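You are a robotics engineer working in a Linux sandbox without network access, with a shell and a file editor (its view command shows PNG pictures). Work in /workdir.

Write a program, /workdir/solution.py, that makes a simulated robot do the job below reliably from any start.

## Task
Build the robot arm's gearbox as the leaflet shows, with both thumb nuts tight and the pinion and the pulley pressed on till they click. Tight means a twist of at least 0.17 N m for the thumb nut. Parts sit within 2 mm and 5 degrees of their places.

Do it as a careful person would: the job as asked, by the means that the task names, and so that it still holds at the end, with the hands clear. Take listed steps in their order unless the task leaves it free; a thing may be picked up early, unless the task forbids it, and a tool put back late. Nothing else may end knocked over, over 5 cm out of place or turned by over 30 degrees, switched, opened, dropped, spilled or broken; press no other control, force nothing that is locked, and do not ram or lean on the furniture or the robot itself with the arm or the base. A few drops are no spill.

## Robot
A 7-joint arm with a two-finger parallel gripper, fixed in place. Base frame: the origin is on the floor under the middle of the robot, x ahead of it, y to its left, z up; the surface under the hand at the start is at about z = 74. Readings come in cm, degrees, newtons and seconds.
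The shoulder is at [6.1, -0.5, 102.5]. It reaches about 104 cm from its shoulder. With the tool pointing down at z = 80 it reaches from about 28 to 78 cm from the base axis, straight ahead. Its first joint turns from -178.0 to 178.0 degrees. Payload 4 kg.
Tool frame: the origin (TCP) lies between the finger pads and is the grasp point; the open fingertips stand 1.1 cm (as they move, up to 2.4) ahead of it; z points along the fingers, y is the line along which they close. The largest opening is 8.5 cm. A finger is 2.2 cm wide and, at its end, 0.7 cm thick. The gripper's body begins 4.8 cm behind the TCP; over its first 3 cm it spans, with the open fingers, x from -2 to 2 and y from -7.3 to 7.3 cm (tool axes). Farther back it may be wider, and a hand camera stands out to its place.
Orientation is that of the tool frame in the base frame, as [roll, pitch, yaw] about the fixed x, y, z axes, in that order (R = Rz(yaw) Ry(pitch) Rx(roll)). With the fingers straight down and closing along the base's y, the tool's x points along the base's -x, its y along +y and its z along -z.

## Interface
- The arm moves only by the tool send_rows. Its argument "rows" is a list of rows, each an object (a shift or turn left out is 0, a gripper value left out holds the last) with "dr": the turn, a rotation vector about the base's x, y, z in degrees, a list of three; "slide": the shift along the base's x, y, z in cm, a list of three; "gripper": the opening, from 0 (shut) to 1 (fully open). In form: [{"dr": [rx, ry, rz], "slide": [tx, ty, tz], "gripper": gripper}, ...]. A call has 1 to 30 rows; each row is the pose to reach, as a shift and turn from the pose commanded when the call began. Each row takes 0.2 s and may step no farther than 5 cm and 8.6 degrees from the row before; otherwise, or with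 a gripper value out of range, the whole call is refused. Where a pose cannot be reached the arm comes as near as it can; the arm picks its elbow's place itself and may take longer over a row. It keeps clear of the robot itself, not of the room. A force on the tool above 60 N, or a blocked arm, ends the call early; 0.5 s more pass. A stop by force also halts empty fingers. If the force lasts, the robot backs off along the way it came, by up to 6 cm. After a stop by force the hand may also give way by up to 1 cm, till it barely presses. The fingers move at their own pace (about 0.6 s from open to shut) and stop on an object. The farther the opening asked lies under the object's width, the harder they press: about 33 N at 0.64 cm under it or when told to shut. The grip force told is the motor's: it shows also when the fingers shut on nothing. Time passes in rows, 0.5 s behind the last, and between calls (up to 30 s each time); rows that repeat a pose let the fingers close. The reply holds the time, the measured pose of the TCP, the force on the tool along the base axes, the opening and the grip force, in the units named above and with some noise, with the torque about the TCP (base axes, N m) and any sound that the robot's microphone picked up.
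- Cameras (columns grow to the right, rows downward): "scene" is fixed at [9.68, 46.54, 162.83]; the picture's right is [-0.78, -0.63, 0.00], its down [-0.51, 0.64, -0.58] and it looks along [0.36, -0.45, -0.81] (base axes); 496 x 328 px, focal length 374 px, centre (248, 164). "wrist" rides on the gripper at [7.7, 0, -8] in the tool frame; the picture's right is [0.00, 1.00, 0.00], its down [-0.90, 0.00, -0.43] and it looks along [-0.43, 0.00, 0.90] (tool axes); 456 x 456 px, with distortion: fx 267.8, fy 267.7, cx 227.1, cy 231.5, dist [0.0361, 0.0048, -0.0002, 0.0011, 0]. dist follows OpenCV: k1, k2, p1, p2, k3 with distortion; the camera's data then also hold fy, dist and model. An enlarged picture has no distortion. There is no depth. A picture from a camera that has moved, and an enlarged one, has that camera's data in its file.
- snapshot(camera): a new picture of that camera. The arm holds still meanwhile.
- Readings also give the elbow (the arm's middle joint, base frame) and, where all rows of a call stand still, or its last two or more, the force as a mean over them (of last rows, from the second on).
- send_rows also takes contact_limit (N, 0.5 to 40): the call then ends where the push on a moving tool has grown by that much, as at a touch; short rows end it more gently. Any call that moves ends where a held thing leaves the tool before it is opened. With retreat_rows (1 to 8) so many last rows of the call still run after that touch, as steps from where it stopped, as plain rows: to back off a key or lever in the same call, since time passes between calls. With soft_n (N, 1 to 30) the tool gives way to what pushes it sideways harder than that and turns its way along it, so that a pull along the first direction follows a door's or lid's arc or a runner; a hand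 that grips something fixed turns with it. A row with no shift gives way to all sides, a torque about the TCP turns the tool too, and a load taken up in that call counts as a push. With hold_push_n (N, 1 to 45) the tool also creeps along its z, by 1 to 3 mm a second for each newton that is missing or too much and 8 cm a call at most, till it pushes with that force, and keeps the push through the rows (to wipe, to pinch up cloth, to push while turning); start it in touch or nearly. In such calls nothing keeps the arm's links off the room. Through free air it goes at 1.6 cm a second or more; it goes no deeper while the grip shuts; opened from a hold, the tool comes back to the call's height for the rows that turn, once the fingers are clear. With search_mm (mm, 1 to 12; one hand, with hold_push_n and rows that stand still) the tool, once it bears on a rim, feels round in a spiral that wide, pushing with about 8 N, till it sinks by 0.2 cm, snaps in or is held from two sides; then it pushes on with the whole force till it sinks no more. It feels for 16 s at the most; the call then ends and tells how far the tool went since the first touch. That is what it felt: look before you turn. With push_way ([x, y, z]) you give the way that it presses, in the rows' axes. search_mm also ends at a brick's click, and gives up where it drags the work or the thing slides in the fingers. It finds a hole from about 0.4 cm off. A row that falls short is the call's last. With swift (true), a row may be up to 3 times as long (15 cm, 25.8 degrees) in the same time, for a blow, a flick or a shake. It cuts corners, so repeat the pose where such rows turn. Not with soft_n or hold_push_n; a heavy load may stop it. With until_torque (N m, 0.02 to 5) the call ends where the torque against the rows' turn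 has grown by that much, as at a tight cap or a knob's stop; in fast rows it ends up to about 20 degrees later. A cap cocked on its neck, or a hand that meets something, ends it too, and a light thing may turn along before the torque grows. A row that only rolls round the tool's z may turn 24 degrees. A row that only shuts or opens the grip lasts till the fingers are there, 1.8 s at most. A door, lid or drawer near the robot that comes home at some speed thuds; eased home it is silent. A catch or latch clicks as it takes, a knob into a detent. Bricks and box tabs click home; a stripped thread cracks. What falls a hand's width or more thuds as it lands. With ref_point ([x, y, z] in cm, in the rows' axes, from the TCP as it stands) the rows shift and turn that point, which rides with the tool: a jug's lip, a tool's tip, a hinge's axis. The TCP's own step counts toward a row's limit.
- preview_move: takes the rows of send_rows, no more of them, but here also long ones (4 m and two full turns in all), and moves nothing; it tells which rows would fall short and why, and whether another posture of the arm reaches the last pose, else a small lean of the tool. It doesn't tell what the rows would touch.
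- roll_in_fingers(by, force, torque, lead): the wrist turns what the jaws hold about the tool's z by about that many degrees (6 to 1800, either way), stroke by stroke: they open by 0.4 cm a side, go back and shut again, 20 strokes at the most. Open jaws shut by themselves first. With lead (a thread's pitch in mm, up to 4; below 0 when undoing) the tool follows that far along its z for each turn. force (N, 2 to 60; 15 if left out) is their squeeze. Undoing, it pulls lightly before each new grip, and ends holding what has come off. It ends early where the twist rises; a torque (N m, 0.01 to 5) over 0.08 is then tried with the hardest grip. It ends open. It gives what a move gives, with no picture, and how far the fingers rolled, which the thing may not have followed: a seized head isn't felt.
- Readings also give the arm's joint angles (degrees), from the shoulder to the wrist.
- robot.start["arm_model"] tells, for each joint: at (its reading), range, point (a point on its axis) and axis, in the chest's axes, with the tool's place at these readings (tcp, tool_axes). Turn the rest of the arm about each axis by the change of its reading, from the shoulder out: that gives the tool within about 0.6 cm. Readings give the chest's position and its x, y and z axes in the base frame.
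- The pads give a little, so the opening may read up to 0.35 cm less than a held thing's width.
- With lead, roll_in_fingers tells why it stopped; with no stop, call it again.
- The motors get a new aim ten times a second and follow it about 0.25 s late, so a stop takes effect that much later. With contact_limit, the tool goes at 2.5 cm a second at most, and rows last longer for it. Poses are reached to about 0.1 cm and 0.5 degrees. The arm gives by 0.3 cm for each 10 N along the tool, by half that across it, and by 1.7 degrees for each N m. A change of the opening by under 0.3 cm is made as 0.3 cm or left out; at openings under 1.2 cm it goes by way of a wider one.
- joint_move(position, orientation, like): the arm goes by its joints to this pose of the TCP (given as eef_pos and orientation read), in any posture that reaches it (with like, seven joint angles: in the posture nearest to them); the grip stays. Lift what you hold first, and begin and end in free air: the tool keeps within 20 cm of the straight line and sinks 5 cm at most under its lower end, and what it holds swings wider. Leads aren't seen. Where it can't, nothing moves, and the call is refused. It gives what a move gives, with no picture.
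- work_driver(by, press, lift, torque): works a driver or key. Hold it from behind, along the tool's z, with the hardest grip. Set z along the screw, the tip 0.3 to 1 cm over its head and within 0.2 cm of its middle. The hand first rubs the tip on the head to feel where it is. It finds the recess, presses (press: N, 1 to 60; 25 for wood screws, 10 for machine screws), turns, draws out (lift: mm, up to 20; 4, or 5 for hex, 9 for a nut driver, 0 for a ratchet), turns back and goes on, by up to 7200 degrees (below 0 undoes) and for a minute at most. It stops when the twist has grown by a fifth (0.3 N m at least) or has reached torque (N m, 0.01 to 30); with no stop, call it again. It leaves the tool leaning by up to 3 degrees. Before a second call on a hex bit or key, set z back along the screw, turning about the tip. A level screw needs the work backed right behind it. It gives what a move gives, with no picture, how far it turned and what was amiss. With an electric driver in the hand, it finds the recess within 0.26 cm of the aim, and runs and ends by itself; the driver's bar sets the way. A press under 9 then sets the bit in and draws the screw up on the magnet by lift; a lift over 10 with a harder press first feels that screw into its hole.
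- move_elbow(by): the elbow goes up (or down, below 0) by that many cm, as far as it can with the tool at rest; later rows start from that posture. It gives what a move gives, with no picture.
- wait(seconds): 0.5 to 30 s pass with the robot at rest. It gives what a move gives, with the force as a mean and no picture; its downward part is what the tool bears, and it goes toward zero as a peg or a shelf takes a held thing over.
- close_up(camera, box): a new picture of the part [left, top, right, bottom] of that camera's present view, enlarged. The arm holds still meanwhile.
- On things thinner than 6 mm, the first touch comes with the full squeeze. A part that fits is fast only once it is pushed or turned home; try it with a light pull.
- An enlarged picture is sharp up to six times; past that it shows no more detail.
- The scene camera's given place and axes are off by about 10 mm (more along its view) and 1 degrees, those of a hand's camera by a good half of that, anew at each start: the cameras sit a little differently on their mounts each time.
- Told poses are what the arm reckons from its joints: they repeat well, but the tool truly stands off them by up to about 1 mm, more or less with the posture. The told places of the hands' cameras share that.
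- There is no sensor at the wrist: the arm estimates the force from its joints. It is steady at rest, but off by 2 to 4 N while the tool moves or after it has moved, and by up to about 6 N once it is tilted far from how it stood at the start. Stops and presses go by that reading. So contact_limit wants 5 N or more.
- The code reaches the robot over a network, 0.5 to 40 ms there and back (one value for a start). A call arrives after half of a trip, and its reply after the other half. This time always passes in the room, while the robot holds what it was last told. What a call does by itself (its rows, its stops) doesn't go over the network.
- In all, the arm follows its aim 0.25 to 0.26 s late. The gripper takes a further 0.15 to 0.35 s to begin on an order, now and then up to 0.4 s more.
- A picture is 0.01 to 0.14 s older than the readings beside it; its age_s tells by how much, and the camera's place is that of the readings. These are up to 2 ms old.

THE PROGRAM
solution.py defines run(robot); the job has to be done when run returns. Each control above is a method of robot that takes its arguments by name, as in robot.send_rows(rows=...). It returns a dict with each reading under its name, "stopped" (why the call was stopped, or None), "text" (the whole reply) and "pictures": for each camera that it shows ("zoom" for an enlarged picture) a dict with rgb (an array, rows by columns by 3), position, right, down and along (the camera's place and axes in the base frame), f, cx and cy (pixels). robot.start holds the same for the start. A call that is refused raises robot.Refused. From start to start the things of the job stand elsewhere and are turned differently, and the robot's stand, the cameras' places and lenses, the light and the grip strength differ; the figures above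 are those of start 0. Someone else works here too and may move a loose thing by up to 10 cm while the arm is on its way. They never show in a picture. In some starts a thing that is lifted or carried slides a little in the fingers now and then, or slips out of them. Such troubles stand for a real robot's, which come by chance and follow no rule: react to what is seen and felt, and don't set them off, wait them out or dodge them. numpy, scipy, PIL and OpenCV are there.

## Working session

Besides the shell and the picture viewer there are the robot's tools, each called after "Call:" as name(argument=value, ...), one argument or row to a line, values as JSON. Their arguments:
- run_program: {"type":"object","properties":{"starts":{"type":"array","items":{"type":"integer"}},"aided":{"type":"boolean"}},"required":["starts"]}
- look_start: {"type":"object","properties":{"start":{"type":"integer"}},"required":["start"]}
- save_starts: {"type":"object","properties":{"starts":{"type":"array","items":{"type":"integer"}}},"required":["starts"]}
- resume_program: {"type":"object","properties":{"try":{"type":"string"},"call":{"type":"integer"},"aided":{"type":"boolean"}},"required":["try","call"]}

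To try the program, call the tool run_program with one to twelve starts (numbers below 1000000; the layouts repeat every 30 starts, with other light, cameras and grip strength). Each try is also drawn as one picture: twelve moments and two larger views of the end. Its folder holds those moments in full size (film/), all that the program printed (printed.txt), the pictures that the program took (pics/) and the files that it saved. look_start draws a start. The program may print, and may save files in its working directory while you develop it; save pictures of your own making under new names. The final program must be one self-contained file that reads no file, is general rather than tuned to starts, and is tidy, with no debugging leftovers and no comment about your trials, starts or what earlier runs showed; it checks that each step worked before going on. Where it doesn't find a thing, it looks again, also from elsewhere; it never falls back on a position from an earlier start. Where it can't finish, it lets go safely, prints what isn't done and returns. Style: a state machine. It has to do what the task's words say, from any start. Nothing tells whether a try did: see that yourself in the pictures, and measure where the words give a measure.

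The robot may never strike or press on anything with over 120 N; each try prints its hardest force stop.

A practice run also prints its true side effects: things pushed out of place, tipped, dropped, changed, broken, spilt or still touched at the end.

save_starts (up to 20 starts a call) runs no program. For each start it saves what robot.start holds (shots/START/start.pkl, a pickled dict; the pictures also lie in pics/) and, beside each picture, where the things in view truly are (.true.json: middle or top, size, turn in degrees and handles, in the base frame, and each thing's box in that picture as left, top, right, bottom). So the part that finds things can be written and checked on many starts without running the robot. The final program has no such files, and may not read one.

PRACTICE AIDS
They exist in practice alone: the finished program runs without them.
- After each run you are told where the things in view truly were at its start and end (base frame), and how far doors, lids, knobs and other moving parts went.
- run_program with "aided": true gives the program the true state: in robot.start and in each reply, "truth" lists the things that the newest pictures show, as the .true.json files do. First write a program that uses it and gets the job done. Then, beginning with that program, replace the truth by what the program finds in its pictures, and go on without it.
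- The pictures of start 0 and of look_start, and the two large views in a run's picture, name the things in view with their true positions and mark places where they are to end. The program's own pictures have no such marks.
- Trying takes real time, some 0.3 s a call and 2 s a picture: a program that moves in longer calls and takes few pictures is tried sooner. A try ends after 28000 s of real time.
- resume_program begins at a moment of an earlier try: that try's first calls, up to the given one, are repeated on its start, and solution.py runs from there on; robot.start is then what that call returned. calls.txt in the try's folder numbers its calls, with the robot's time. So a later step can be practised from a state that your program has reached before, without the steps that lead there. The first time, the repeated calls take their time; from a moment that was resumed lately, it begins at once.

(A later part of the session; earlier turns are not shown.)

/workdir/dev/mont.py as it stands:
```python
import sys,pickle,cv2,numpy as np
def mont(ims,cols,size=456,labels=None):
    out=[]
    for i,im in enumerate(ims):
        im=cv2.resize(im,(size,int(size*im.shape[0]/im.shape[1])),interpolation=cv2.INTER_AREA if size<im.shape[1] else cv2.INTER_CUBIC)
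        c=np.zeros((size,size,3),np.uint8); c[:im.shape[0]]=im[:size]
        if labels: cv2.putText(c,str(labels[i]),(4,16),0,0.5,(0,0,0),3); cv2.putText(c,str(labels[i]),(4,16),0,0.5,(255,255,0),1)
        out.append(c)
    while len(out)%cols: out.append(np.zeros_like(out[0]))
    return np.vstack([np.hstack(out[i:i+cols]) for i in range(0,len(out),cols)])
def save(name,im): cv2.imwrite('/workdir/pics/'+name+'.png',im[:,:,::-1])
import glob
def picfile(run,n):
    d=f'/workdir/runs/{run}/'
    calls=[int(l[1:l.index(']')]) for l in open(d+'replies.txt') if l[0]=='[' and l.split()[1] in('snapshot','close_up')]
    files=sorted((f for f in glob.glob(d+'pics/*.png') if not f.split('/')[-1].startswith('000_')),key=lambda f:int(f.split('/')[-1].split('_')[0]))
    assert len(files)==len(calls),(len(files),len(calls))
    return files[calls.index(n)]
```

```bash
cd /workdir/runs && echo == 6; grep -v -e ELBOW -e '^\[[0-9]*\]       ' 018_start6/log.txt | cut -c1-260 | sed -n 1,45p; echo == 3; grep -v -e ELBOW -e '^\[[0-9]*\]       ' 018_start3/log.txt | cut -c1-260 | tail -n 70 | head -n 24
```

```text
== 6
[0] -- survey pinion
[16] frame (array([45.89, 18.21, 73.62]), -88.98400603550893, np.float64(0.6551546700731314))
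[34] mount [-0.41  0.3  -0.54  0.34  0.3  -0.12] [45.9  18.44 74.  ] -88.65 [0.01 0.01 0.01 0.01 0.02 0.01 0.01 0.03 0.01]
[34] leaflet 99 [76.84 16.78 74.  ] -90.01 30.27
[34] leaflet 22 [67.45  9.64 74.  ] 114.18 15.55
[34] bridge template 0.63 0.29
[34] bridge [65.97 18.09 74.  ] -90.05 0.78
[34] rack template 0.57 0.20
[34] rack [57.67  3.41 74.  ] 107.67 0.53
[37] identify [ 65.29 -16.6   75.  ] [('pillar', 1.02), ('bearing', 0.22)]
[38] identify [68.25  3.49 75.  ] [('pillar', 1.01), ('bearing', 0.21)]
[39] identify [60.83 -8.49 75.  ] [('long spacer', 0.98), ('bearing', 0.2)]
[40] identify [53.24 16.23 75.  ] [('short spacer', 1.02), ('pillar', 0.29)]
[41] identify [36.28 -1.28 75.  ] [('thumb nut', 1.08), ('bearing', 0.19)]
[44] identify [57.47 27.06 75.  ] [('double gear', 1.02), ('thumb nut', -1.05)]
[45] identify [58.53 21.28 75.  ] [('short spacer', 1.06), ('pillar', 0.24)]
[46] identify [44.18 37.95 75.  ] [('double gear', 0.98), ('long spacer', -1.29)]
[51] identify [51.89 66.86 75.  ] [('pillar', 0.34), ('bearing', 0.29)]
[52] identify [58.48 44.54 75.  ] [('pulley', 0.92), ('pinion', -0.32)]
[53] identify [73.47 31.59 75.  ] [('pinion', 1.02), ('bearing', -0.18)]
[54] identify [50.68 48.29 75.  ] [('output gear', 1.15), ('long spacer', 0.46)]
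[55] identify [66.04 35.69 75.  ] [('thumb nut', 1.04), ('long spacer', 0.26)]
[58] identify [78.58 62.47 75.  ] [('pillar', 0.19), ('bearing', 0.16)]
[59] identify [72.84 15.21 75.  ] [('bearing', 1.0), ('thumb nut', 0.67)]
[62] identify [ 99.21 -20.58  75.  ] [('bearing', 0.19), ('pillar', 0.1)]
[65] identify [ 99.2  -13.58  75.  ] [('pillar', 0.2), ('bearing', 0.19)]
[66] identify [ 75.91 -56.57  75.  ] [('pillar', 0.28), ('bearing', 0.26)]
[67] identify [ 75.12 -42.91  75.  ] [('pillar', 0.26), ('bearing', 0.2)]
[67] STOCK [('leaflet', [76.8, 16.8]), ('leaflet', [67.5, 9.6]), ('frame', [45.9, 18.4]), ('bridge', [66.0, 18.1]), ('rack', [57.7, 3.4]), ('axle', [59.0, -0.8]), ('axle', [57.7, 3.4]), ('axle', [56.3, 7.6]), ('pillar', [64.4, -16.6]), ('pillar', [68.8, 4.0]),
[67] -- fetch pinion
[69] look [-0.01 -0.01  0.  ] 0.46 1.02 lean 33.90
[69] -- pick pinion
[70] grasp Grasp(cost=np.float64(0.3245368952418881), station=(array([72.82, 31.52, 76.9 ]), np.float64(353.93075613232105), 34), width=2.27, opening=3.67) laying (np.float64(34.0), np.float64(0.2266666813027863)) [ 44.4  59.3  21.5  72.7  10.2  24.3 -51.4]
[73] grip 2.28 [-0.93  0.1   2.9 ] 0.46
[74] -- aim pinion
[74] -- set_down pinion
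[78] laid [55.46 35.89 74.68] -0.02 0.09 lean 34.00 [ 0.    0.03 -0.02] True [  62.4   51.3   19.9   99.    47.9   17.  -100.8]
[80] -- fetch pinion
[84] look [0.   0.16 0.  ] 0.46 1.01 lean -7.90
[84] -- pick pinion
[85] grasp Grasp(cost=np.float64(-0.7310150570334446), station=(array([55.5 , 36.16, 76.83]), np.float64(68.83744936827452), -8), width=2.27, opening=3.67) laying (np.float64(-8.0), np.float64(0.05333333333333334)) [ 33.   61.8 -12.8  54.5  15.6  72.2  22.9]
[88] grip 2.28 [0.24 0.08 2.88] 0.47
[89] -- aim pinion
[89] TROUBLE the hand has no way to its place None T [([55.4, 36.0, 77.7], 0)]
[89] -- recover pinion
== 3
[299] box [ 0.   -0.02 -0.  ] 0.06 0.63
[299] peg [ 0. -0. -0.] 0.71
[299] -- insert pillar 2
[304] insert [ 0.07  0.02 -0.06] [0.3 0.4 4.8] False
[306] -- fasten pillar 2
[306] -- check pillar 2
[308] box [ 0.    0.04 -0.  ] -0.16 0.56
[308] fits [(np.float64(-0.04), np.float64(0.76)), (np.float64(-0.04), np.float64(0.75))]
[308] check -0.04 0.27 0.76 0.95 T [([57.5, 22.2, 82.0], 0, [-9.2, 0.0, 8.0]), ([57.5, 3.8, 82.0], 0, [9.2, -0.0, 8.0])]
[308] -- fetch bridge
[308] -- rake bridge
[308] TROUBLE the hand has no way to its place None T [([77.1, 25.5, 74.5], 0)]
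[308] -- recover bridge
[308] -- fetch bridge
[308] -- rake bridge
[308] TROUBLE the hand has no way to its place None T [([77.1, 25.5, 74.5], 0)]
[308] -- recover bridge
[308] -- fetch bridge
[308] -- rake bridge
[308] TROUBLE the hand has no way to its place None T [([77.1, 25.5, 74.5], 0)]
[308] -- recover bridge
[308] -- fetch bridge
[308] -- rake bridge
[308] TROUBLE the hand has no way to its place None T [([77.1, 25.5, 74.5], 0)]
```

```bash
cd /workdir/dev && cat p5_room.py
```

```text
# ---------------------------------------------------------------- room to move

CARRY_HEIGHT = TABLE + 14.0
JAW_ROOM, TIGHT_JAW_ROOM = 1.4, 0.6
LEANS = (-37, -30, -22, -15, -8, 0, 8, 16, 24, 32, 40, 47, 53)

# How high the fingertips stand over a standing part's foot, and its width between them.
GRIPS = {
    "pinion": (0.3, 2.27), "axle": (2.8, 0.8), "double gear": (1.25, 2.27), "output gear": (1.3, 1.64),
    "short spacer": (0.3, 1.4), "long spacer": (0.9, 1.4), "pillar": (1.7, 1.7), "bridge": (0.25, 4.8),
    "thumb nut": (0.45, 2.14), "bearing": (0.5, 3.47), "pulley": (0.25, 3.36),
}
# The stretch of a toppled part that is gripped, its width there, and the tilt from which it drops onto its foot.
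WAISTS = {
    "pinion": (0, 1.4, 2.25, 35), "axle": (1.5, 4.3, 0.8, 2), "double gear": (0, 1.0, 5.03, 55),
    "output gear": (0, 1.0, 5.03, 50), "short spacer": (0, 1.2, 1.4, 28), "long spacer": (0, 2.4, 1.4, 15),
    "pillar": (0.5, 3.2, 1.7, 12), "bridge": (0, 1.0, 4.8, 30), "thumb nut": (0.5, 1.4, 2.14, 20),
    "bearing": (0, 1.0, 3.47, 50), "pulley": (0, 1.4, 3.36, 42),
}


class Grasp(NamedTuple):
    cost: float
    station: tuple
    width: float
    opening: float


def upright_lean(load):
    """The lean of the hand at which the part in it stands upright."""
    return math.degrees(math.atan2(load.axes[0, 2], -load.axes[2, 2]))


def laying(kind, axis):
    """The lean at which to set down a part held with this axis, and a cost of over 2 if it will not stand.

    A part that cannot be brought upright in one go is laid on its side.
    """
    leans, basin = np.arange(LEANS[0], LEANS[-1] + 0.1, 0.5), WAISTS[kind][3]
    cosines = axis[0] * np.sin(np.radians(leans)) - axis[2] * np.cos(np.radians(leans))
    tilts = np.degrees(np.arccos(np.clip(np.abs(cosines) if kind in SYMMETRIC else cosines, -1, 1)))
    costs = np.where(tilts <= basin, 0.6 * tilts / basin, 2 + np.minimum(np.abs(tilts - 90) / 20, 1.5)) + np.abs(leans) / 150
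    return leans[costs.argmin()], costs.min()


def tips_over_floor(tips, points, lean):
    """How high the fingertips' lower corners stand over the lowest of the points, all in tool axes."""
    up = hand_axes(0, lean)[2]
    return tips @ up - 1.1 * abs(up[0]) - (points @ up).min()


def finger_place(part, marks, axes, leans):
    """Where fingertips cover the marks and keep off the table at the first lean and, if they can, at the last.

    Gives the place and the share of the marks that is covered.
    """
    middle, points = marks.mean(0), np.vstack(part.hulls()) @ axes
    shifts = np.mgrid[-2:2.01:0.05, 0:1, -0.5:1.5:0.05].reshape(3, -1).T
    depths = shifts[:, None] - (marks - middle) @ axes
    cover = np.clip(np.minimum(1.1 - np.abs(depths[..., 0]), depths[..., 2]) / 0.3, 0, 1).mean(1)
    first, last = (np.maximum(0.15 - tips_over_floor(middle @ axes + shifts, points, lean), 0) for lean in leans)
    best = np.argmax(cover - 20 * first - 0.9 * last - 0.05 * np.linalg.norm(shifts, axis=1))
    return middle + axes @ shifts[best], cover[best]


def standing_holds(part):
    """Ways (cost, fingertips' place, yaw, lean, width) to hold a part that stands."""
    tips, width = GRIPS[part.kind]
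    pitch = {"bridge": 180, "pinion": 36, "double gear": 36}.get(part.kind, 10)
    for lean, yaw in itertools.product((0, 8, 16, 22, 28, 34, 40, 46, -8, -16, -22),
                                       part.yaw + np.arange(0, 360, pitch)):
        side = math.copysign(1, lean)
        corner = part.world([0, 0, tips]) - side * heading(yaw) * max(1.1 - abs(lean) / 35, 0.45)
        yield abs(lean) / 50 + 0.5 * bool(lean), corner + hand_axes(yaw, lean)[:, 0] * side * 1.1, yaw, lean, width


def toppled_holds(part):
    """The same for a toppled part: across its axis to right it, or by its ends to lay it elsewhere."""
    low, high, width, _ = WAISTS[part.kind]
    axis, height = part.axes[:, 2], HEIGHTS[part.kind]
    marks = part.world(np.outer(np.linspace(low, high, 16), UP))
    holds = [(bearing_of(axis) + way, marks, width) for way in range(0, 360, 180 if part.tilt < 176 else 20)]
    if abs(part.tilt - 90) < 12 and "gear" not in part.kind:
        marks = part.world([height / 2 * UP + 0.35 * width * heading(angle) for angle in range(0, 360, 30)])
        holds += [(bearing_of(axis) + way, marks, height) for way in (90, -90)]
    for (yaw, marks, width), lean in itertools.product(holds, LEANS):
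        axes = hand_axes(yaw, lean)
        last_lean, cost = laying(part.kind, axis @ axes)
        tips, cover = finger_place(part, marks, axes, (lean, last_lean))
        if cover * (high - low) > 0.07:
            yield cost + abs(lean) / 150 - min(cover * (high - low), 0.5), tips, yaw, lean, width


class Room:
    """What is known to stand on the table, and ways for the hand that keep clear of it."""

    def __init__(self):
        self.things = []

    def having(self, *kinds):
        return [thing for thing in self.things if thing.kind in kinds]

    def forget(self, *things):
        self.things = [thing for thing in self.things if thing not in things]

    def obstacles(self, without=()):
        """Rows of point and the berth that it is given."""
        return np.vstack([np.zeros((0, 4))] + [
            np.insert(thing.world(thing.shape.cloud), 3, 0.8 * (thing.kind == "leaflet"), axis=1)
            for thing in self.things if thing not in without])

    @staticmethod
    def clearance(obstacles, bodies, position, axes):
        """How near some bodies, given in tool axes, come to the obstacles, up to 3 cm."""
        points, nearest = (obstacles[:, :3] - position) @ axes, 3.0
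        for body in bodies:
            local, (low, high) = body.local(points), body.shape.boxes
            near = ((local > low.min(0) - 4) & (local < high.max(0) + 4)).all(1)
            if near.any():
                local = local[near, None]
                gaps = np.linalg.norm(np.maximum(np.maximum(low - local, local - high), 0), axis=2).min(1)
                nearest = min(nearest, (gaps - obstacles[near, 3]).min())
        return nearest

    def route(self, start, end, opening, load=None):
        """Stations that lead up, over everything and down to the end, or None. load is in tool axes."""
        end = (end[0], azimuth(end[0]) + wrap(end[1] - azimuth(end[0])), end[2])
        if posture(end[0], hand_axes(*end[1:])) is None:
            return None
        bodies, obstacles = [hand_body(opening)] + [load] * (load is not None), self.obstacles()
        corners = np.vstack([points for body in bodies for points in body.hulls()])
        level = CARRY_HEIGHT - min((corners @ hand_axes(0, lean)[2]).min() for lean in (start[2], end[2]))
        gaps = [self.clearance(obstacles, bodies, point, hand_axes(yaw, lean)) for point, yaw, lean in (start, end)]
        margin = min(0.5, min(gaps) - 0.15)
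        if gaps[1] < 0.05:
            return None

        def free(*stations):
            return all(posture(*pose, leeway=1) is not None and self.clearance(obstacles, bodies, *pose) > margin
                       for a, b in zip(stations, stations[1:]) for pose in arc(a, b, 1.0))

        def exits(station, detours):
            point, yaw, lean = station
            over = within_reach(at_height(point, max(point[2], level)), yaw, lean)
            ways = [[over]]
            for rise, out, aside in detours:
                place = SHOULDER + min(apart(point, SHOULDER), out) * heading(azimuth(point) + aside)
                inside = within_reach(at_height(place, max(point[2], level + rise)), yaw + aside, lean)
                ways += [[over, inside], [inside]]
            return [way for way in ways if free(station, *way)]

        if apart(start[0], end[0]) < 8 and free(start, end):
            return [end]
        for detours in ([], [(0, 58, 0), (0, 50, 0)], list(itertools.product((0, 10), (70, 54, 42), (0, 12, -12)))):
            for out, back in itertools.product(exits(start, detours), exits(end, detours)):
                if free(out[-1], back[-1]):
                    return [*out, *back[::-1], end]
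        return None

    def grasps(self, part, suits=lambda yaw: True):
        """The ways in which the fingers can close on a part, the best first."""
        obstacles, found = self.obstacles([part]), []
        for cost, tips, yaw, lean, width in toppled_holds(part) if part.toppled else standing_holds(part):
            axes = hand_axes(yaw, lean)
            position = tips - axes[:, 2] * tip_reach(width)
            if posture(position, axes) is None or posture(position + 3.5 * UP, axes) is None:
                continue
            cost += abs(wrap(yaw - azimuth(part.position))) / 300 + 1.5 * (not suits(yaw))
            for opening in (width + JAW_ROOM, width + TIGHT_JAW_ROOM):
                gap = min(self.clearance(obstacles, [hand_body(opening)], position + rise * UP, axes)
                          for rise in (0, 1.5, 3))
                if gap > 0.1:
                    found.append(Grasp(cost - min(gap, 0.8 if part.toppled else 1.5), (position, yaw, lean),
                                       width, opening))
                    break
                cost += 0.5
        return sorted(found, key=lambda grasp: grasp.cost)[:12]

    def free_stands(self, load, width, near):
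        """Stations at which the held part is set down on a free place, the best first."""
        lean, cost = laying(load.kind, load.axes[:, 2])
        obstacles, points, found = self.obstacles(), np.vstack(load.hulls()), []
        height = max(0.15 - tips_over_floor(tip_reach(width) * UP, points, lean), 0)
        length = load.axes[:, 0 if load.kind == "bridge" else 2]
        for around, out in itertools.product(range(-44, 61, 4), range(34, 66, 3)):
            place = at_height(SHOULDER + out * heading(around), TABLE + height)
            free = np.hypot(*(obstacles[:, :2] - place[:2]).T).min() - min(RADII[load.kind], 2.5)
            for way in (0, 40, -40, 90, -90, 120, -120) if place[0] > 35 and free > 1.5 else ():
                axes = hand_axes(around + way, lean)
                position = place - at_height(axes @ load.middle, (points @ axes[2]).min())
                if posture(position, axes) is None or posture(position + 6 * UP, axes) is None:
                    continue
                gaps = [self.clearance(obstacles, [body], position, axes) for body in (hand_body(width + JAW_ROOM), load)]
                awkward = 4 * abs(axes @ length @ heading(around)) + abs(out - 55) / 3 if cost > 2 or load.kind == "bridge" else 0
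                if min(gaps) > 1.0:
                    found.append((apart(place, near) / 20 + abs(way) / 400 + awkward - gaps[1]
                                  - min(free, 9.0 if cost > 2 else 5.0), (position, around + way, lean)))
        return [station for _, station in sorted(found, key=lambda entry: entry[0])[:12]]
```

```bash
cd /workdir/dev && cat p4_eyes.py p6_survey.py; grep -h "leaflet [0-9]" ../runs/01[5-8]*/log.txt | cut -c1-100
```

```text
class Eyes:
    """The wrist camera."""

    def __init__(self, robot, arm):
        self.robot, self.arm = robot, arm
        self.mount = np.zeros(6)
        self.lens = View(robot.start["pictures"]["wrist"], self.mount)
        self.place = (self.lens.told_eye - arm.position) @ arm.axes
        self.tilt = arm.axes.T @ self.lens.told_axes

    def expect(self, position, axes):
        """The camera as it would stand at a pose of the tool."""
        view = copy.copy(self.lens)
        view.told_eye, view.told_axes = position + axes @ self.place, axes @ self.tilt
        view.remount(self.mount)
        return view

    def hand(self, view, opening):
        """The fingers, where they stood for a picture."""
        axes = view.told_axes @ self.tilt.T
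        return Thing("fingers", view.told_eye - axes @ self.place, axes, shape=finger_shape(opening))

    def snapshot(self):
        """A whole picture, blind from the fingertips down."""
        view = View(self.robot.snapshot(camera="wrist")["pictures"]["wrist"], self.mount)
        tips = self.hand(view, self.arm.width).world([1.5, 0, tip_reach(self.arm.width)])
        view.blind[round(view.project(tips)[1]):] = True
        return view

    def zoom(self, point, span):
        """An enlarged picture, span wide at the point."""
        view = self.expect(self.arm.position, self.arm.axes)
        half = np.clip(view.scale(point) * span / 2, view.size.min() / 12, view.size.min() / 2 - 1)
        middle = np.clip(view.project(point), half, view.size - 1 - half)
        reply = self.robot.close_up(camera="wrist", box=np.r_[middle - half, middle + half].tolist())
        return View(reply["pictures"]["zoom"], self.mount)

    def calibrate(self, frame, room):
        """Learns how the camera sits from the frame's holes, seen from all round; gives the frame."""
        sightings, frame = [], frame.moved([0, 0, TABLE - frame.position[2]])
        for way, height, lean, back, aside in (
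                (0, 22, 0, 0, 0), (-20, 15, 0, 2, 11), (20, 15, 0, 2, -11), (135, 10, 0, 2, 0),
                (70, 28, 0, -4, 0), (0, 13, 15, 2, 0), (-30, 13, -18, 2, 0), (-60, 10, 0, 2, 0),
                (-135, 14, 0, 1, 0)):
            holes = frame.world([AXLES[1], 0, PLATE])
            yaw = azimuth(holes) + way
            place = holes + height * UP - back * heading(yaw) + aside * heading(yaw + 90)
            route = room.route(self.arm.station, (place, yaw, lean), FULL_OPENING)
            if not route or not self.arm.swing(route, FULL_OPENING):
                continue
            view = self.zoom(holes, 13.0)
            pixels = hole_pixels(view, frame, 2.5)
            if pixels is not None:
                sightings.append((view, pixels))
        while len(sightings) >= 5:
            mount, fitted, misfits = solve_mount(sightings, frame, self.mount)
            note("mount", mount, fitted.position, fitted.yaw, misfits)  # DBG
            if misfits.max() < 0.15:
                self.mount = mount
                return fitted
            del sightings[misfits.argmax()]
        return None


# ---------------------------------------------------------------- finding things

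def paleness(views, sheet):
    """How much of the sheet's lower part is seen to be paler than wood, less how much is not."""
    points, votes = sheet.shape.cloud, 0.0
    points = sheet.world(points[(points[:, 1] < 0) & (points[:, 2] < 12)])
    for view in views:
        pixels = view.project(points)
        tones = view.sample(view.tone, pixels[None])[0]
        votes += (np.clip(0.3 - tones[:, 0] + tones[:, 2], -0.1, 0.1) * view.clear(pixels)).sum()
    return votes


def find_leaflets(views):
    """The leaning sheets, from print that two views share."""
    sift, marks, points = cv2.SIFT_create(contrastThreshold=0.03), [], [np.zeros((0, 3))]
    for view in views:
        keys, codes = sift.detectAndCompute(cv2.cvtColor(view.rgb, cv2.COLOR_RGB2GRAY), np.uint8(~view.blind))
        if len(keys) > 2:
            marks.append((view.eye, view.rays([key.pt for key in keys]), codes))
    for (eye, rays, codes), (other_eye, other_rays, other_codes) in itertools.combinations(marks, 2):
        pairs = np.array([(a.queryIdx, a.trainIdx) for a, b in cv2.BFMatcher().knnMatch(codes, other_codes, k=2)
                          if a.distance < 0.85 * b.distance], int).reshape(-1, 2)
        first, second = rays[pairs[:, 0]], other_rays[pairs[:, 1]]
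        normals = np.cross(first, second)
        sines = np.linalg.norm(normals, axis=1) + 1e-9
        depths = (np.cross(other_eye - eye, second) * normals).sum(1) / sines ** 2
        good = (np.abs(normals @ (other_eye - eye)) < 0.3 * sines) & (sines > 0.15) & (depths > 10) & (depths < 90)
        points.append(eye + first[good] * depths[good, None])
    points = np.vstack(points)
    points, sheets = points[(points[:, 2] > TABLE + 1.5) & (points[:, 2] < TABLE + 32)], []
    dice = np.random.default_rng(0)
    while len(points) >= 20:
        trios = points[dice.integers(len(points), size=(1500, 3))]
        normals = unit(np.cross(trios[:, 1] - trios[:, 0], trios[:, 2] - trios[:, 0]) + 1e-9)
        members = np.abs(normals @ points.T - (normals * trios[:, 0]).sum(1)[:, None]) < 0.4
        members &= np.linalg.norm(points - trios[:, :1], axis=2) < 40
        members = members[(members.sum(1) * (np.abs(np.abs(normals[:, 2]) - 0.35) < 0.25)).argmax()]
        if members.sum() < 20:
            break
        middle = points[members].mean(0)
        normal = np.linalg.svd(points[members] - middle, full_matrices=False)[2][2]
        normal *= np.sign(normal[2])
        across = unit(np.cross(UP, normal))
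        slope = np.cross(normal, across)
        sheet = Thing("leaflet", middle + slope * (TABLE - middle[2]) / slope[2],
                      np.column_stack([across, -normal, slope]))
        sheets.append(max((sheet.moved(across * shift) for shift in np.arange(-18, 18, 0.5)),
                          key=lambda guess: paleness(views, guess)))
        note("leaflet", members.sum(), sheets[-1].position, sheets[-1].yaw, sheets[-1].tilt)  # DBG
        points = points[np.abs((points - middle) @ normal) > 2]
    return sheets


def find_flat(views, thing, top, others=()):
    """Finds a large thing anywhere on the table by the edges of its face at the height top."""
    scale, corner = 5.0, np.array([15.0, -65.0, TABLE + top])
    grid = corner + np.mgrid[:450, :750].T @ np.eye(3)[:2] / scale
    total, count = np.zeros((*grid.shape[:2], 2), np.float32), np.zeros(grid.shape[:2], np.float32)
    for view in views:
        pixels = view.project(grid)
        clear = view.clear(pixels, others)
        total += edge_grain(view.sample(view.tone, pixels), clear) * clear[..., None]
        count += clear
    grain = total / np.maximum(count, 1)[..., None]
    lines = thing.shape.edges(np.array([0, 0, 200.0]))
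    lines, found = lines[np.abs(lines[:, 2] - top) < 0.55], []
    for yaw in range(0, 360, 3):
        spin = turn(UP * yaw)
        drawing, origin = stencil((lines[:, :3] @ spin.T)[:, :2] * scale, (lines[:, 3:6] @ spin.T)[:, :2], lines[:, 6])
        _, score, _, spot = cv2.minMaxLoc(cv2.matchTemplate(grain, drawing, cv2.TM_CCORR))
        found.append(Thing(thing.kind, at_height(corner[:2] + (spot - origin) / scale, TABLE), spin, score, thing.shape))
    best = max(found, key=lambda guess: guess.score)
    note(thing.kind, "template", best.score, np.median([f.score for f in found]))  # DBG
    return refine([view for view in views if view.shows(view.project(best.middle))], best, (1, 1, 0, 0, 0, 3))


def find_spots(view, known):
    """Places on the table where something stands out from the wood, and how wide it is."""
    ground = np.log(cv2.medianBlur(view.rgb, 61).astype(np.float32) + 20)
    change = view.tone - ground
    shade = change.mean(2)
    strength = np.hypot(np.linalg.norm(change - shade[..., None], axis=2) / 0.11, shade / 0.42)
    odd = (strength > 1) & ~view.blind & ~view.cover(known, 3)
    odd = cv2.morphologyEx(np.uint8(odd), cv2.MORPH_CLOSE, disc(1))
    count, labels, stats, _ = cv2.connectedComponentsWithStats(odd)
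    spots = []
    for k in range(1, count):
        pixels = np.argwhere(labels == k)[:, ::-1]
        weights = strength[pixels[:, 1], pixels[:, 0]] ** 3
        pixel = weights @ pixels / weights.sum()
        if stats[k, 4] >= 10 and view.rays(pixel)[2] < -0.55:
            point = view.meet(pixel, (TABLE + 1) * UP)
            if 24 < point[0] < 102 and -60 < point[1] < 85:
                spots.append((point, math.sqrt(stats[k, 4]) / view.scale(point), np.cbrt(weights.max())))
    return spots


# Each part's colour (log red over green, log blue over green), and how well its edges fit at best.
LOOKS = {
    "pinion": (1.05, 0.0, 0.45), "double gear": (-0.8, -0.55, 0.4), "output gear": (0.5, -0.95, 0.4),
    "short spacer": (-0.32, 0.39, 0.78), "long spacer": (0.22, -1.1, 0.73), "pillar": (0.06, -0.12, 0.8),
    "thumb nut": (0.21, -0.6, 0.6), "bearing": (0.12, -0.22, 0.8), "pulley": (0.4, 0.7, 0.7),
    "axle": (0.2, -0.25, 0.62),
}


def edge_likeness(thing):
    return min(thing.score / (LOOKS[thing.kind][2] if thing.kind in LOOKS else 0.7), 1.15)


def likeness(view, thing):
    """About 1 where the picture shows the thing's edges and colour, 0 or less where it does not."""
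    if thing.kind in ("bridge", "bearing", "axle") and thing.position[2] > TABLE + 0.2 or thing.kind == "bridge":
        return edge_likeness(thing)
    inside = cv2.erode(np.uint8(view.cover([thing])), disc(0.06 * view.scale(thing.middle))) > 0
    if not inside.any():
        return 0.0
    red, green, blue = np.median(view.tone[inside], 0)
    colour = LOOKS[thing.kind][:2]
    off = math.hypot(red - green - colour[0], blue - green - colour[1])
    return edge_likeness(thing) - max(off - 0.15 - 0.2 * math.hypot(*colour), 0) * 2


def identify(view, point):
    """The part that stands near a point of the table, or None."""
    fits = [locate(view, Thing(kind, at_height(point, TABLE)), 1.8) for kind in LOOKS if kind != "axle"]
    merits = [likeness(view, thing) for thing in fits]
    note("identify", point, [(fits[k].kind, round(float(merits[k]), 2)) for k in np.argsort(merits)[:-3:-1]])  # DBG
    return fits[np.argmax(merits)] if max(merits) > 0.62 else None



# ---------------------------------------------------------------- parts that have fallen

# The colours of the parts that take a tinge from the table while they stand on it.
GREYS = {"axle": (0.02, -0.03), "pillar": (0.02, -0.04), "bearing": (0.04, -0.06), "bridge": (0.03, -0.08)}


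def tint(tone, kind):
    """How well each pixel has the kind's colour, from 0 to 1."""
    red, green, blue = np.moveaxis(tone, -1, 0)
    colour = GREYS.get(kind) or 1.12 * np.array(LOOKS[kind][:2])
    off = np.hypot(red - green - colour[0], blue - green - colour[1]) / (0.16 + 0.36 * math.hypot(*colour))
    dark = np.clip((np.percentile(green, 70) - green) / 0.6, 0, 1) if kind == "pillar" else 1
    return np.float32(np.exp(-off ** 2) * dark)


def silhouette(view, thing, radius):
    """A drawing round the thing's middle: its outline's grain, and its inside against its surroundings."""
    mask = np.zeros((2 * radius + 1,) * 2, np.uint8)
    for points in thing.hulls():
        pixels = np.int32(16 * (view.project(points) - view.project(thing.middle) + radius))
        cv2.fillConvexPoly(mask, cv2.convexHull(pixels), 1, shift=4)
    mask = np.float32(cv2.erode(mask, disc(1)) + mask) / 2
    gx, gy = (cv2.Sobel(cv2.GaussianBlur(mask, (0, 0), 0.5), cv2.CV_32F, k, 1 - k) for k in (1, 0))
    slope, around = np.hypot(gx, gy) + 1e-6, cv2.dilate(mask, disc(3)) - mask
    grain = np.dstack([gy * gy - gx * gx, -2 * gx * gy]) / slope[..., None] / slope.sum()
    return np.dstack([grain, mask / mask.sum() - around / around.sum()])


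def line_drawing(view, thing, radius):
    """The same with all edges in place of the outline."""
    drawing, (points, tangents, weights) = silhouette(view, thing, radius), thing.edges(view.eye)
    pixels, ways = view.outline(points, tangents)
    edges, (left, top) = stencil(np.clip(pixels - view.project(thing.middle) + radius, 0, 2 * radius), ways, weights)
    drawing *= np.float32([0, 0, 0.1 if thing.kind in GREYS else 0.4])
    drawing[top:top + edges.shape[0], left:left + edges.shape[1], :2] = edges
    return drawing


def match_in_space(views, guesses, reach, scale, draw, known):
    """Slides guesses with one middle through space; gives the one that fits all views best.

    The views are brought to scale pixels a cm, and what the known things explain is left out.
    """
    middle, kind, layers, best = guesses[0].middle, guesses[0].kind, [], None
    grid = np.stack(np.meshgrid(*[np.arange(-r, r + 1e-6, 1 / scale, np.float32) for r in reach]), -1)
    grid = grid[grid[..., 2] > TABLE + 0.2 - middle[2]] + middle
    taken = np.any([thing.shape.contains(thing.local(grid - 0.25 * UP)) for thing in known], 0)
    grid = grid if np.all(taken) or not known else grid[~taken]
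    radius = math.ceil(1.15 * scale * guesses[0].shape.ball[1]) + 4
    for view in views:
        view = view.shrunk(max(view.scale(middle) / scale, 1))
        clues = np.dstack([view.grain(1), tint(view.tone, kind)])
        clues[view.cover([thing for thing in known if thing.kind == kind])] = 0
        for thing in known:
            pixels = view.project(thing.edges(view.eye, [other for other in known if other is not thing])[0])
            for column, row in pixels[view.shows(pixels, 1)].round().astype(int):
                clues[row - 1:row + 2, column - 1:column + 2, :2] = 0
        column, row = np.clip(view.project(grid).round().astype(int), 0, view.size - 1).T
        layers.append((view, np.pad(clues, [(radius, radius)] * 2 + [(0, 0)]), row * view.size[0] + column))
    for guess in guesses:
        scores = sum(cv2.matchTemplate(clues, draw(view, guess, radius), cv2.TM_CCORR).ravel()[cells]
                     for view, clues, cells in layers) / len(views)
        if best is None or scores.max() > best.score:
            best = guess.moved(grid[scores.argmax()] - middle)
            best.score = scores.max()
    return best


def find_fallen(views, kind, point, levels, known):
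    """The part near a point, at rest on one of the levels or propped up anyhow, with its likeness as its score."""
    def posed(tilts, level=None):
        step = {"axle": 6, "bridge": 4}.get(kind, 15)
        things = [Thing(kind, point - axes @ SHAPES[kind].ball[0], axes) for tilt in tilts
                  for yaw in (np.arange(0, 360, step) if tilt % 180 or kind == "bridge" else [0])
                  for axes in [turn(UP * yaw) @ turn([0, tilt, 0])]]
        return things if level is None else [thing.moved(UP * (level - thing.floor)) for thing in things]

    def settle(guesses, reach, slack):
        guesses = [spin.moved(guess.middle - spin.middle) for guess in guesses for spin in spins(guess)]
        thing = match_in_space(views, guesses, reach, 10 if kind == "bridge" else 20, line_drawing, known)
        drawn, thing = thing.score, phase_small_teeth(views[0], thing, known)
        for _ in range(2):
            thing = refine(views, thing, slack, screens=known)
        thing.parts = (drawn, thing.score)  # DBG
        thing.score = (0.5 * drawn + thing.score) / (1.5 * LOOKS[kind][2] if kind in LOOKS else 1.1)
        if kind == "axle":
            thing.score *= 1.0 if thing.toppled else 1.4
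        else:
            colour = np.mean(np.hstack([tint(view.tone, kind)[view.cover([thing])] for view in views] + [0]))
            thing.score -= 1.6 * max(0.42 - colour, 0)
            thing.parts += (colour,)  # DBG
        return thing

    scale, wide = (4.0, 6) if kind == "bridge" else (np.clip(14 / SHAPES[kind].ball[1], 6.5, 10), 3)
    fits = []
    for level, tilt in itertools.product(levels, RESTS[kind]):
        guesses, reach = posed([tilt], level), (wide, wide, 0)
        if len(guesses) > 1:
            rough = match_in_space(views, guesses, reach, scale, silhouette, known)
            guesses, reach = [rough.moved(twist=UP * a, pivot=rough.middle) for a in range(-8, 9, 2)], (0.3, 0.3, 0)
        fits.append(settle(guesses, reach, (1, 1, 0.03, 0.3, 0.3, 10)))
    tilts = (0, 10, 20, 30) if kind == "bridge" else (0, 20, 45, 70, 90, 120, 140, 160)[:5 if kind in SYMMETRIC else 8]
    rough = match_in_space(views, posed(tilts), (wide, wide, 3), scale, silhouette, known)
    rough = match_in_space(views, [rough.moved(twist=rough.axes @ [a, b, 0], pivot=rough.middle)
                                   for a in range(-12, 13, 4) for b in range(-12, 13, 4)],
                           (0.4, 0.4, 0.6), 2 * scale, silhouette, known)
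    flips = [rough, rough.moved(twist=180 * rough.axes[:, 2], pivot=rough.middle)][:1 + (kind == "bridge")]
    fits.append(settle(flips, (0.3, 0.3, 0.4), (1, 1, 1, 8, 8, 10)))
    fits[-1].score *= 0.88
    note("fallen", kind, point, [(round(t.tilt), round(t.floor - TABLE, 1), round(float(t.score), 2)) for t in fits])  # DBG
    return max(fits, key=lambda thing: thing.score).foot_down()


def tinted_spots(view, kind, known):
    """Places where the view shows a patch of the kind's colour and size that is not explained."""
    colour = tint(view.tone, kind)
    masks = [thing for thing in known if kind in GREYS or thing.kind in (kind, "leaflet", "frame")]
    odd = (colour - np.median(colour) > 0.3) & ~view.blind & ~view.cover(masks, 2)
    _, _, stats, pixels = cv2.connectedComponentsWithStats(cv2.morphologyEx(np.uint8(odd), cv2.MORPH_CLOSE, disc(1)))
    usual, spots = {"axle": 4.5, "bridge": 90.0}.get(kind, 3 * RADII[kind] ** 2), []
    for area, pixel in zip(stats[1:, 4], pixels[1:]):
        if view.rays(pixel)[2] < -0.55:
            point = view.meet(pixel, (TABLE + 1) * UP)
            misfit = abs(math.log(area / view.scale(point) ** 2 / usual))
            if misfit < 1.7 and 20 < apart(point, SHOULDER) < 92:
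                spots.append((misfit, point))
    return [point for _, point in sorted(spots, key=lambda spot: spot[0])[:3]]
[33] leaflet 89 [77.33 -1.02 74.  ] -90.47 30.32
[33] leaflet 65 [76.19  4.61 74.  ] -87.49 30.36
[33] leaflet 113 [77.34 19.62 74.  ] -89.94 30.04
[33] leaflet 63 [82.76  9.25 74.  ] -92.45 30.55
[33] leaflet 72 [85.3  -4.12 74.  ] -83.25 30.91
[33] leaflet 79 [81.73 19.94 74.  ] -89.28 31.21
[33] leaflet 76 [76.93 17.47 74.  ] -89.96 29.96
[33] leaflet 84 [74.92 18.68 74.  ] -89.68 30.36
[33] leaflet 101 [81.5   8.59 74.  ] -88.74 29.83
[33] leaflet 96 [82.77  6.63 74.  ] -90.62 30.47
[33] leaflet 83 [76.83 12.69 74.  ] -89.69 30.26
[33] leaflet 81 [77.69 12.94 74.  ] -91.05 29.99
[34] leaflet 104 [76.34  8.24 74.  ] -91.48 29.98
[33] leaflet 80 [81.6   8.16 74.  ] -88.46 30.44
[34] leaflet 85 [76.57 -1.96 74.  ] -91.34 31.06
[33] leaflet 104 [77.31 -0.61 74.  ] -90.12 30.06
[33] leaflet 101 [81.44  9.3  74.  ] -88.61 30.14
[33] leaflet 78 [76.09  4.44 74.  ] -87.97 30.01
[33] leaflet 86 [76.81 12.83 74.  ] -89.84 30.45
[33] leaflet 91 [81.91 17.16 74.  ] -89.96 30.02
[33] leaflet 82 [82.78  9.1  74.  ] -92.30 30.25
[34] leaflet 99 [76.84 16.78 74.  ] -90.01 30.27
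[34] leaflet 22 [67.45  9.64 74.  ] 114.18 15.55
[33] leaflet 80 [77.65 13.34 74.  ] -91.34 30.33
```

```bash
cd /workdir/dev && cat tl.py ed.py; grep -h -e STOCK -e "leaflet [0-9]" ../runs/018_start3/log.txt; sed -n 1,140p p2_shapes.py
```

```text
import sys,glob,pickle,time,json; sys.path.insert(0,'/workdir/dev')
from mont import mont,save,picfile
OFFLINE=True
for _f in sorted(glob.glob('/workdir/dev/p[0-9]_*.py'))+['/workdir/dev/dbg.py']: exec(compile(open(_f).read(),_f,'exec'))
np.set_printoptions(precision=3,suppress=True,linewidth=200)
def draw(view,things,screens=(),g=0.75,up=1):
    im=np.clip(255*(view.rgb/255.)**g,0,255).astype(np.uint8).copy()
    if up!=1: im=cv2.resize(im,None,fx=up,fy=up,interpolation=cv2.INTER_CUBIC)
    for t in things:
        if t is None: continue
        for u in (view.project(t.edges(view.eye,screens)[0])+.5)*up-.5:
            if abs(u).max()<3000: cv2.circle(im,(int(round(u[0])),int(round(u[1]))),1 if up==1 else 0,(255,0,255),-1)
    return im
def loadpic(run,n):
    f=picfile(run,n)
    p=json.load(open(f[:-4]+'.json')); p['rgb']=cv2.imread(f)[:,:,::-1].copy(); return p
def sub(f,a,b,n=1):
    s=open(f).read(); assert s.count(a)>=1,(f,a)
    if n==1: assert s.count(a)==1,(f,a,s.count(a))
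    open(f,'w').write(s.replace(a,b))
def between(f,a,b,new):
    s=open(f).read(); assert s.count(a)==1,(f,a,s.count(a)); i=s.index(a); j=s.index(b,i) if b else len(s)
    open(f,'w').write(s[:i]+new+s[j:])
[33] leaflet 82 [82.78  9.1  74.  ] -92.30 30.25
[66] STOCK [('leaflet', [82.8, 9.1]), ('frame', [57.5, 13.0]), ('bridge', [77.2, 25.6]), ('rack', [45.7, 3.4]), ('axle', [43.0, -0.1]), ('axle', [45.7, 3.4]), ('axle', [48.3, 6.9]), ('thumb nut', [70.5, 0.6]), ('pillar', [60.7, -8.1]), ('long spacer', [47.5, -13.6]), ('short spacer', [44.6, -6.7]), ('pinion', [47.3, 14.6]), ('output gear', [63.9, 34.7]), ('double gear', [48.4, 32.3]), ('bearing', [37.9, 31.2]), ('pulley', [48.8, 43.6]), ('pillar', [67.1, 16.1]), ('unknown', [58.3, 74.0]), ('double gear', [79.7, 43.2]), ('unknown', [57.1, 61.9]), ('thumb nut', [77.0, 5.6]), ('short spacer', [73.1, -10.4]), ('unknown', [77.4, -47.7])]

# ---------------------------------------------------------------- shapes

class Shape:
    """A body in its own axes (z up from its foot): its solid, and the edges a picture shows."""

    SPACING = 0.09
    SKIN = 0.03
    MARCH = np.r_[0.1, 0.2, 0.32, 0.46, np.arange(0.62, 20.0, 0.25)]

    def __init__(self):
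        self.drums, self.slabs, self.bores, self.lines = [], [], [], []
        self.last_eye, self.last_edges = np.full(3, np.inf), None

    def line(self, start, end, weight=1.0, spacing=SPACING):
        span = np.subtract(end, start, dtype=float)
        count = max(2, round(np.linalg.norm(span) / spacing))
        points = start + span * ((np.arange(count) + 0.5) / count)[:, None]
        return np.column_stack([points, np.tile(unit(span), (count, 1)), np.full(count, weight)])

    def ring(self, radius, z, x=0.0, weight=1.0):
        angle = np.linspace(0, 2 * np.pi, max(24, round(2 * np.pi * radius / self.SPACING)), endpoint=False)
        c, s, one = np.cos(angle), np.sin(angle), np.ones_like(angle)
        self.lines.append(np.column_stack([x + radius * c, radius * s, z * one, -s, c, 0 * one, weight * one]))
        return self

    def drum(self, radius, low, high, x=0.0, bevels=(0.0, 0.0)):
        """An upright cylinder, with the bevels of its lower and upper rim."""
        self.drums.append((x, radius, low, high, bevels, True))
        for z, bevel, inward in ((low, bevels[0], 1), (high, bevels[1], -1)):
            self.ring(radius - bevel, z, x)
            if bevel:
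                self.ring(radius, z + inward * bevel, x, 0.6)
        return self

    def bore(self, radius, low, high, x=0.0, bevel=0.0):
        self.bores.append((x, radius, low, high, bevel))
        for z, inward in ((low, 1), (high, -1)):
            self.ring(radius, z + inward * bevel, x)
            if bevel:
                self.ring(radius + bevel, z, x, 0.4)
        return self

    def gear(self, teeth, root, tip, low, high):
        self.drums.append((0.0, (root + tip) / 2 - 0.1, low, high, (0.0, 0.0), False))
        for k in range(teeth):
            spin = turn([0, 0, 360 * k / teeth])
            for z, inward in ((low, 1), (high, -1)):
                for side in (-1, 1):
                    flank = [root, side * 0.12, z + inward * 0.04], [tip, side * 0.03, z + inward * 0.04]
                    self.lines.append(self.line(spin @ flank[0], spin @ flank[1], 0.7))
                gap = turn([0, 0, 180 / teeth]) @ spin
                self.lines.append(self.line(gap @ [root, -0.08, z], gap @ [root, 0.08, z], 0.7))
        return self

    def slab(self, low, high):
        """A box between two corners."""
        self.slabs.append((np.array(low, float), np.array(high, float)))
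        corners = [(low[0], low[1]), (high[0], low[1]), (high[0], high[1]), (low[0], high[1])]
        for z in (low[2], high[2]):
            for k in range(4):
                self.lines.append(self.line((*corners[k - 1], z), (*corners[k], z), 1.0, 0.2))
        return self

    def contains(self, points):
        x, y, z = np.moveaxis(points, -1, 0)
        inside = np.zeros(x.shape, bool)
        for at, radius, low, high, bevels, _ in self.drums:
            room = radius - np.maximum(np.maximum(bevels[0] - (z - low), bevels[1] - (high - z)), 0)
            inside |= (np.hypot(x - at, y) < room - self.SKIN) & (z > low + self.SKIN) & (z < high - self.SKIN)
        for low, high in self.slabs:
            inside |= ((points > low + self.SKIN) & (points < high - self.SKIN)).all(-1)
        for at, radius, low, high, bevel in self.bores:
            room = radius + np.maximum(bevel - np.minimum(z - low, high - z), 0)
            inside &= ~((np.hypot(x - at, y) < room + self.SKIN) & (z > low - self.SKIN) & (z < high + self.SKIN))
        return inside

    @cached_property
    def ball(self):
        """The middle and the radius of a ball that holds the shape."""
        points = np.vstack(list(self.hulls()) or [np.zeros(3)])
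        middle = (points.min(0) + points.max(0)) / 2
        return middle, np.linalg.norm(points - middle, axis=1).max() + 0.05

    @cached_property
    def boxes(self):
        """The low and the high corners of a box round each convex piece."""
        return np.array([(points.min(0), points.max(0)) for points in self.hulls()]).transpose(1, 0, 2)

    def hides(self, points, eye):
        rays, (middle, radius) = unit(eye - points), self.ball
        nearest = ((middle - points) * rays).sum(1)
        hidden = np.linalg.norm(points + nearest[:, None] * rays - middle, axis=1) < radius
        steps = np.maximum(nearest[hidden] - radius, 0)[:, None] + self.MARCH[self.MARCH < 2 * radius]
        hidden[hidden] = self.contains(points[hidden, None] + steps[..., None] * rays[hidden, None]).any(1)
        return hidden

    def edges(self, eye):
        """Rows of point, tangent and weight for the edges that can be seen from eye."""
        if np.linalg.norm(eye - self.last_eye) > 0.25:
            self.last_eye, self.last_edges = eye, self.trace(eye)
        return self.last_edges

    def trace(self, eye):
        lines = list(self.lines)
        for x, radius, low, high, bevels, smooth in self.drums:
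            if smooth and high - low > 0.5 and apart(eye, (x, 0)) > 0.12 * abs(eye[2]) + radius:
                way = bearing_of(eye - [x, 0, 0])
                spread = math.degrees(math.acos(radius / apart(eye, (x, 0))))
                spacing = self.SPACING / (apart(eye, (x, 0)) / np.linalg.norm(eye - [x, 0, high]))
                for side in (-1, 1):
                    foot = [x, 0, 0] + radius * heading(way + side * spread)
                    lines.append(self.line(at_height(foot, low + bevels[0]),
                                           at_height(foot, high - bevels[1]), 1.0, spacing))
        lines = np.vstack(lines)
        return lines[~self.hides(lines[:, :3], eye)]

    @cached_property
    def cloud(self):
        """Points all over the outside."""
        points = []
        for x, radius, low, high, _, smooth in self.drums:
            rim = np.array([heading(a) for a in range(0, 360, 15 if radius > 1.2 else 45)])
            points += [[x, 0, z] + (radius if smooth else radius + 0.3) * share * rim
                       for z in np.linspace(low, high, math.ceil(high - low) + 1) for share in (0.5, 1.0)]
        for low, high in self.slabs:
            grid = np.meshgrid(*[np.linspace(a, b, math.ceil((b - a) / 0.7) + 1) for a, b in zip(low, high)])
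            points.append(np.column_stack([axis.ravel() for axis in grid]))
        return np.vstack(points)

    def hulls(self):
        """The corner points of each convex piece."""
        rim = np.array([heading(a) for a in range(0, 360, 20)])
        for x, radius, low, high, _, smooth in self.drums:
            yield np.vstack([[x, 0, z] + (radius if smooth else radius + 0.3) * rim for z in (low, high)])
        for low, high in self.slabs:
            yield np.array([[x, y, z] for x in (low[0], high[0]) for y in (low[1], high[1])
                            for z in (low[2], high[2])])
```

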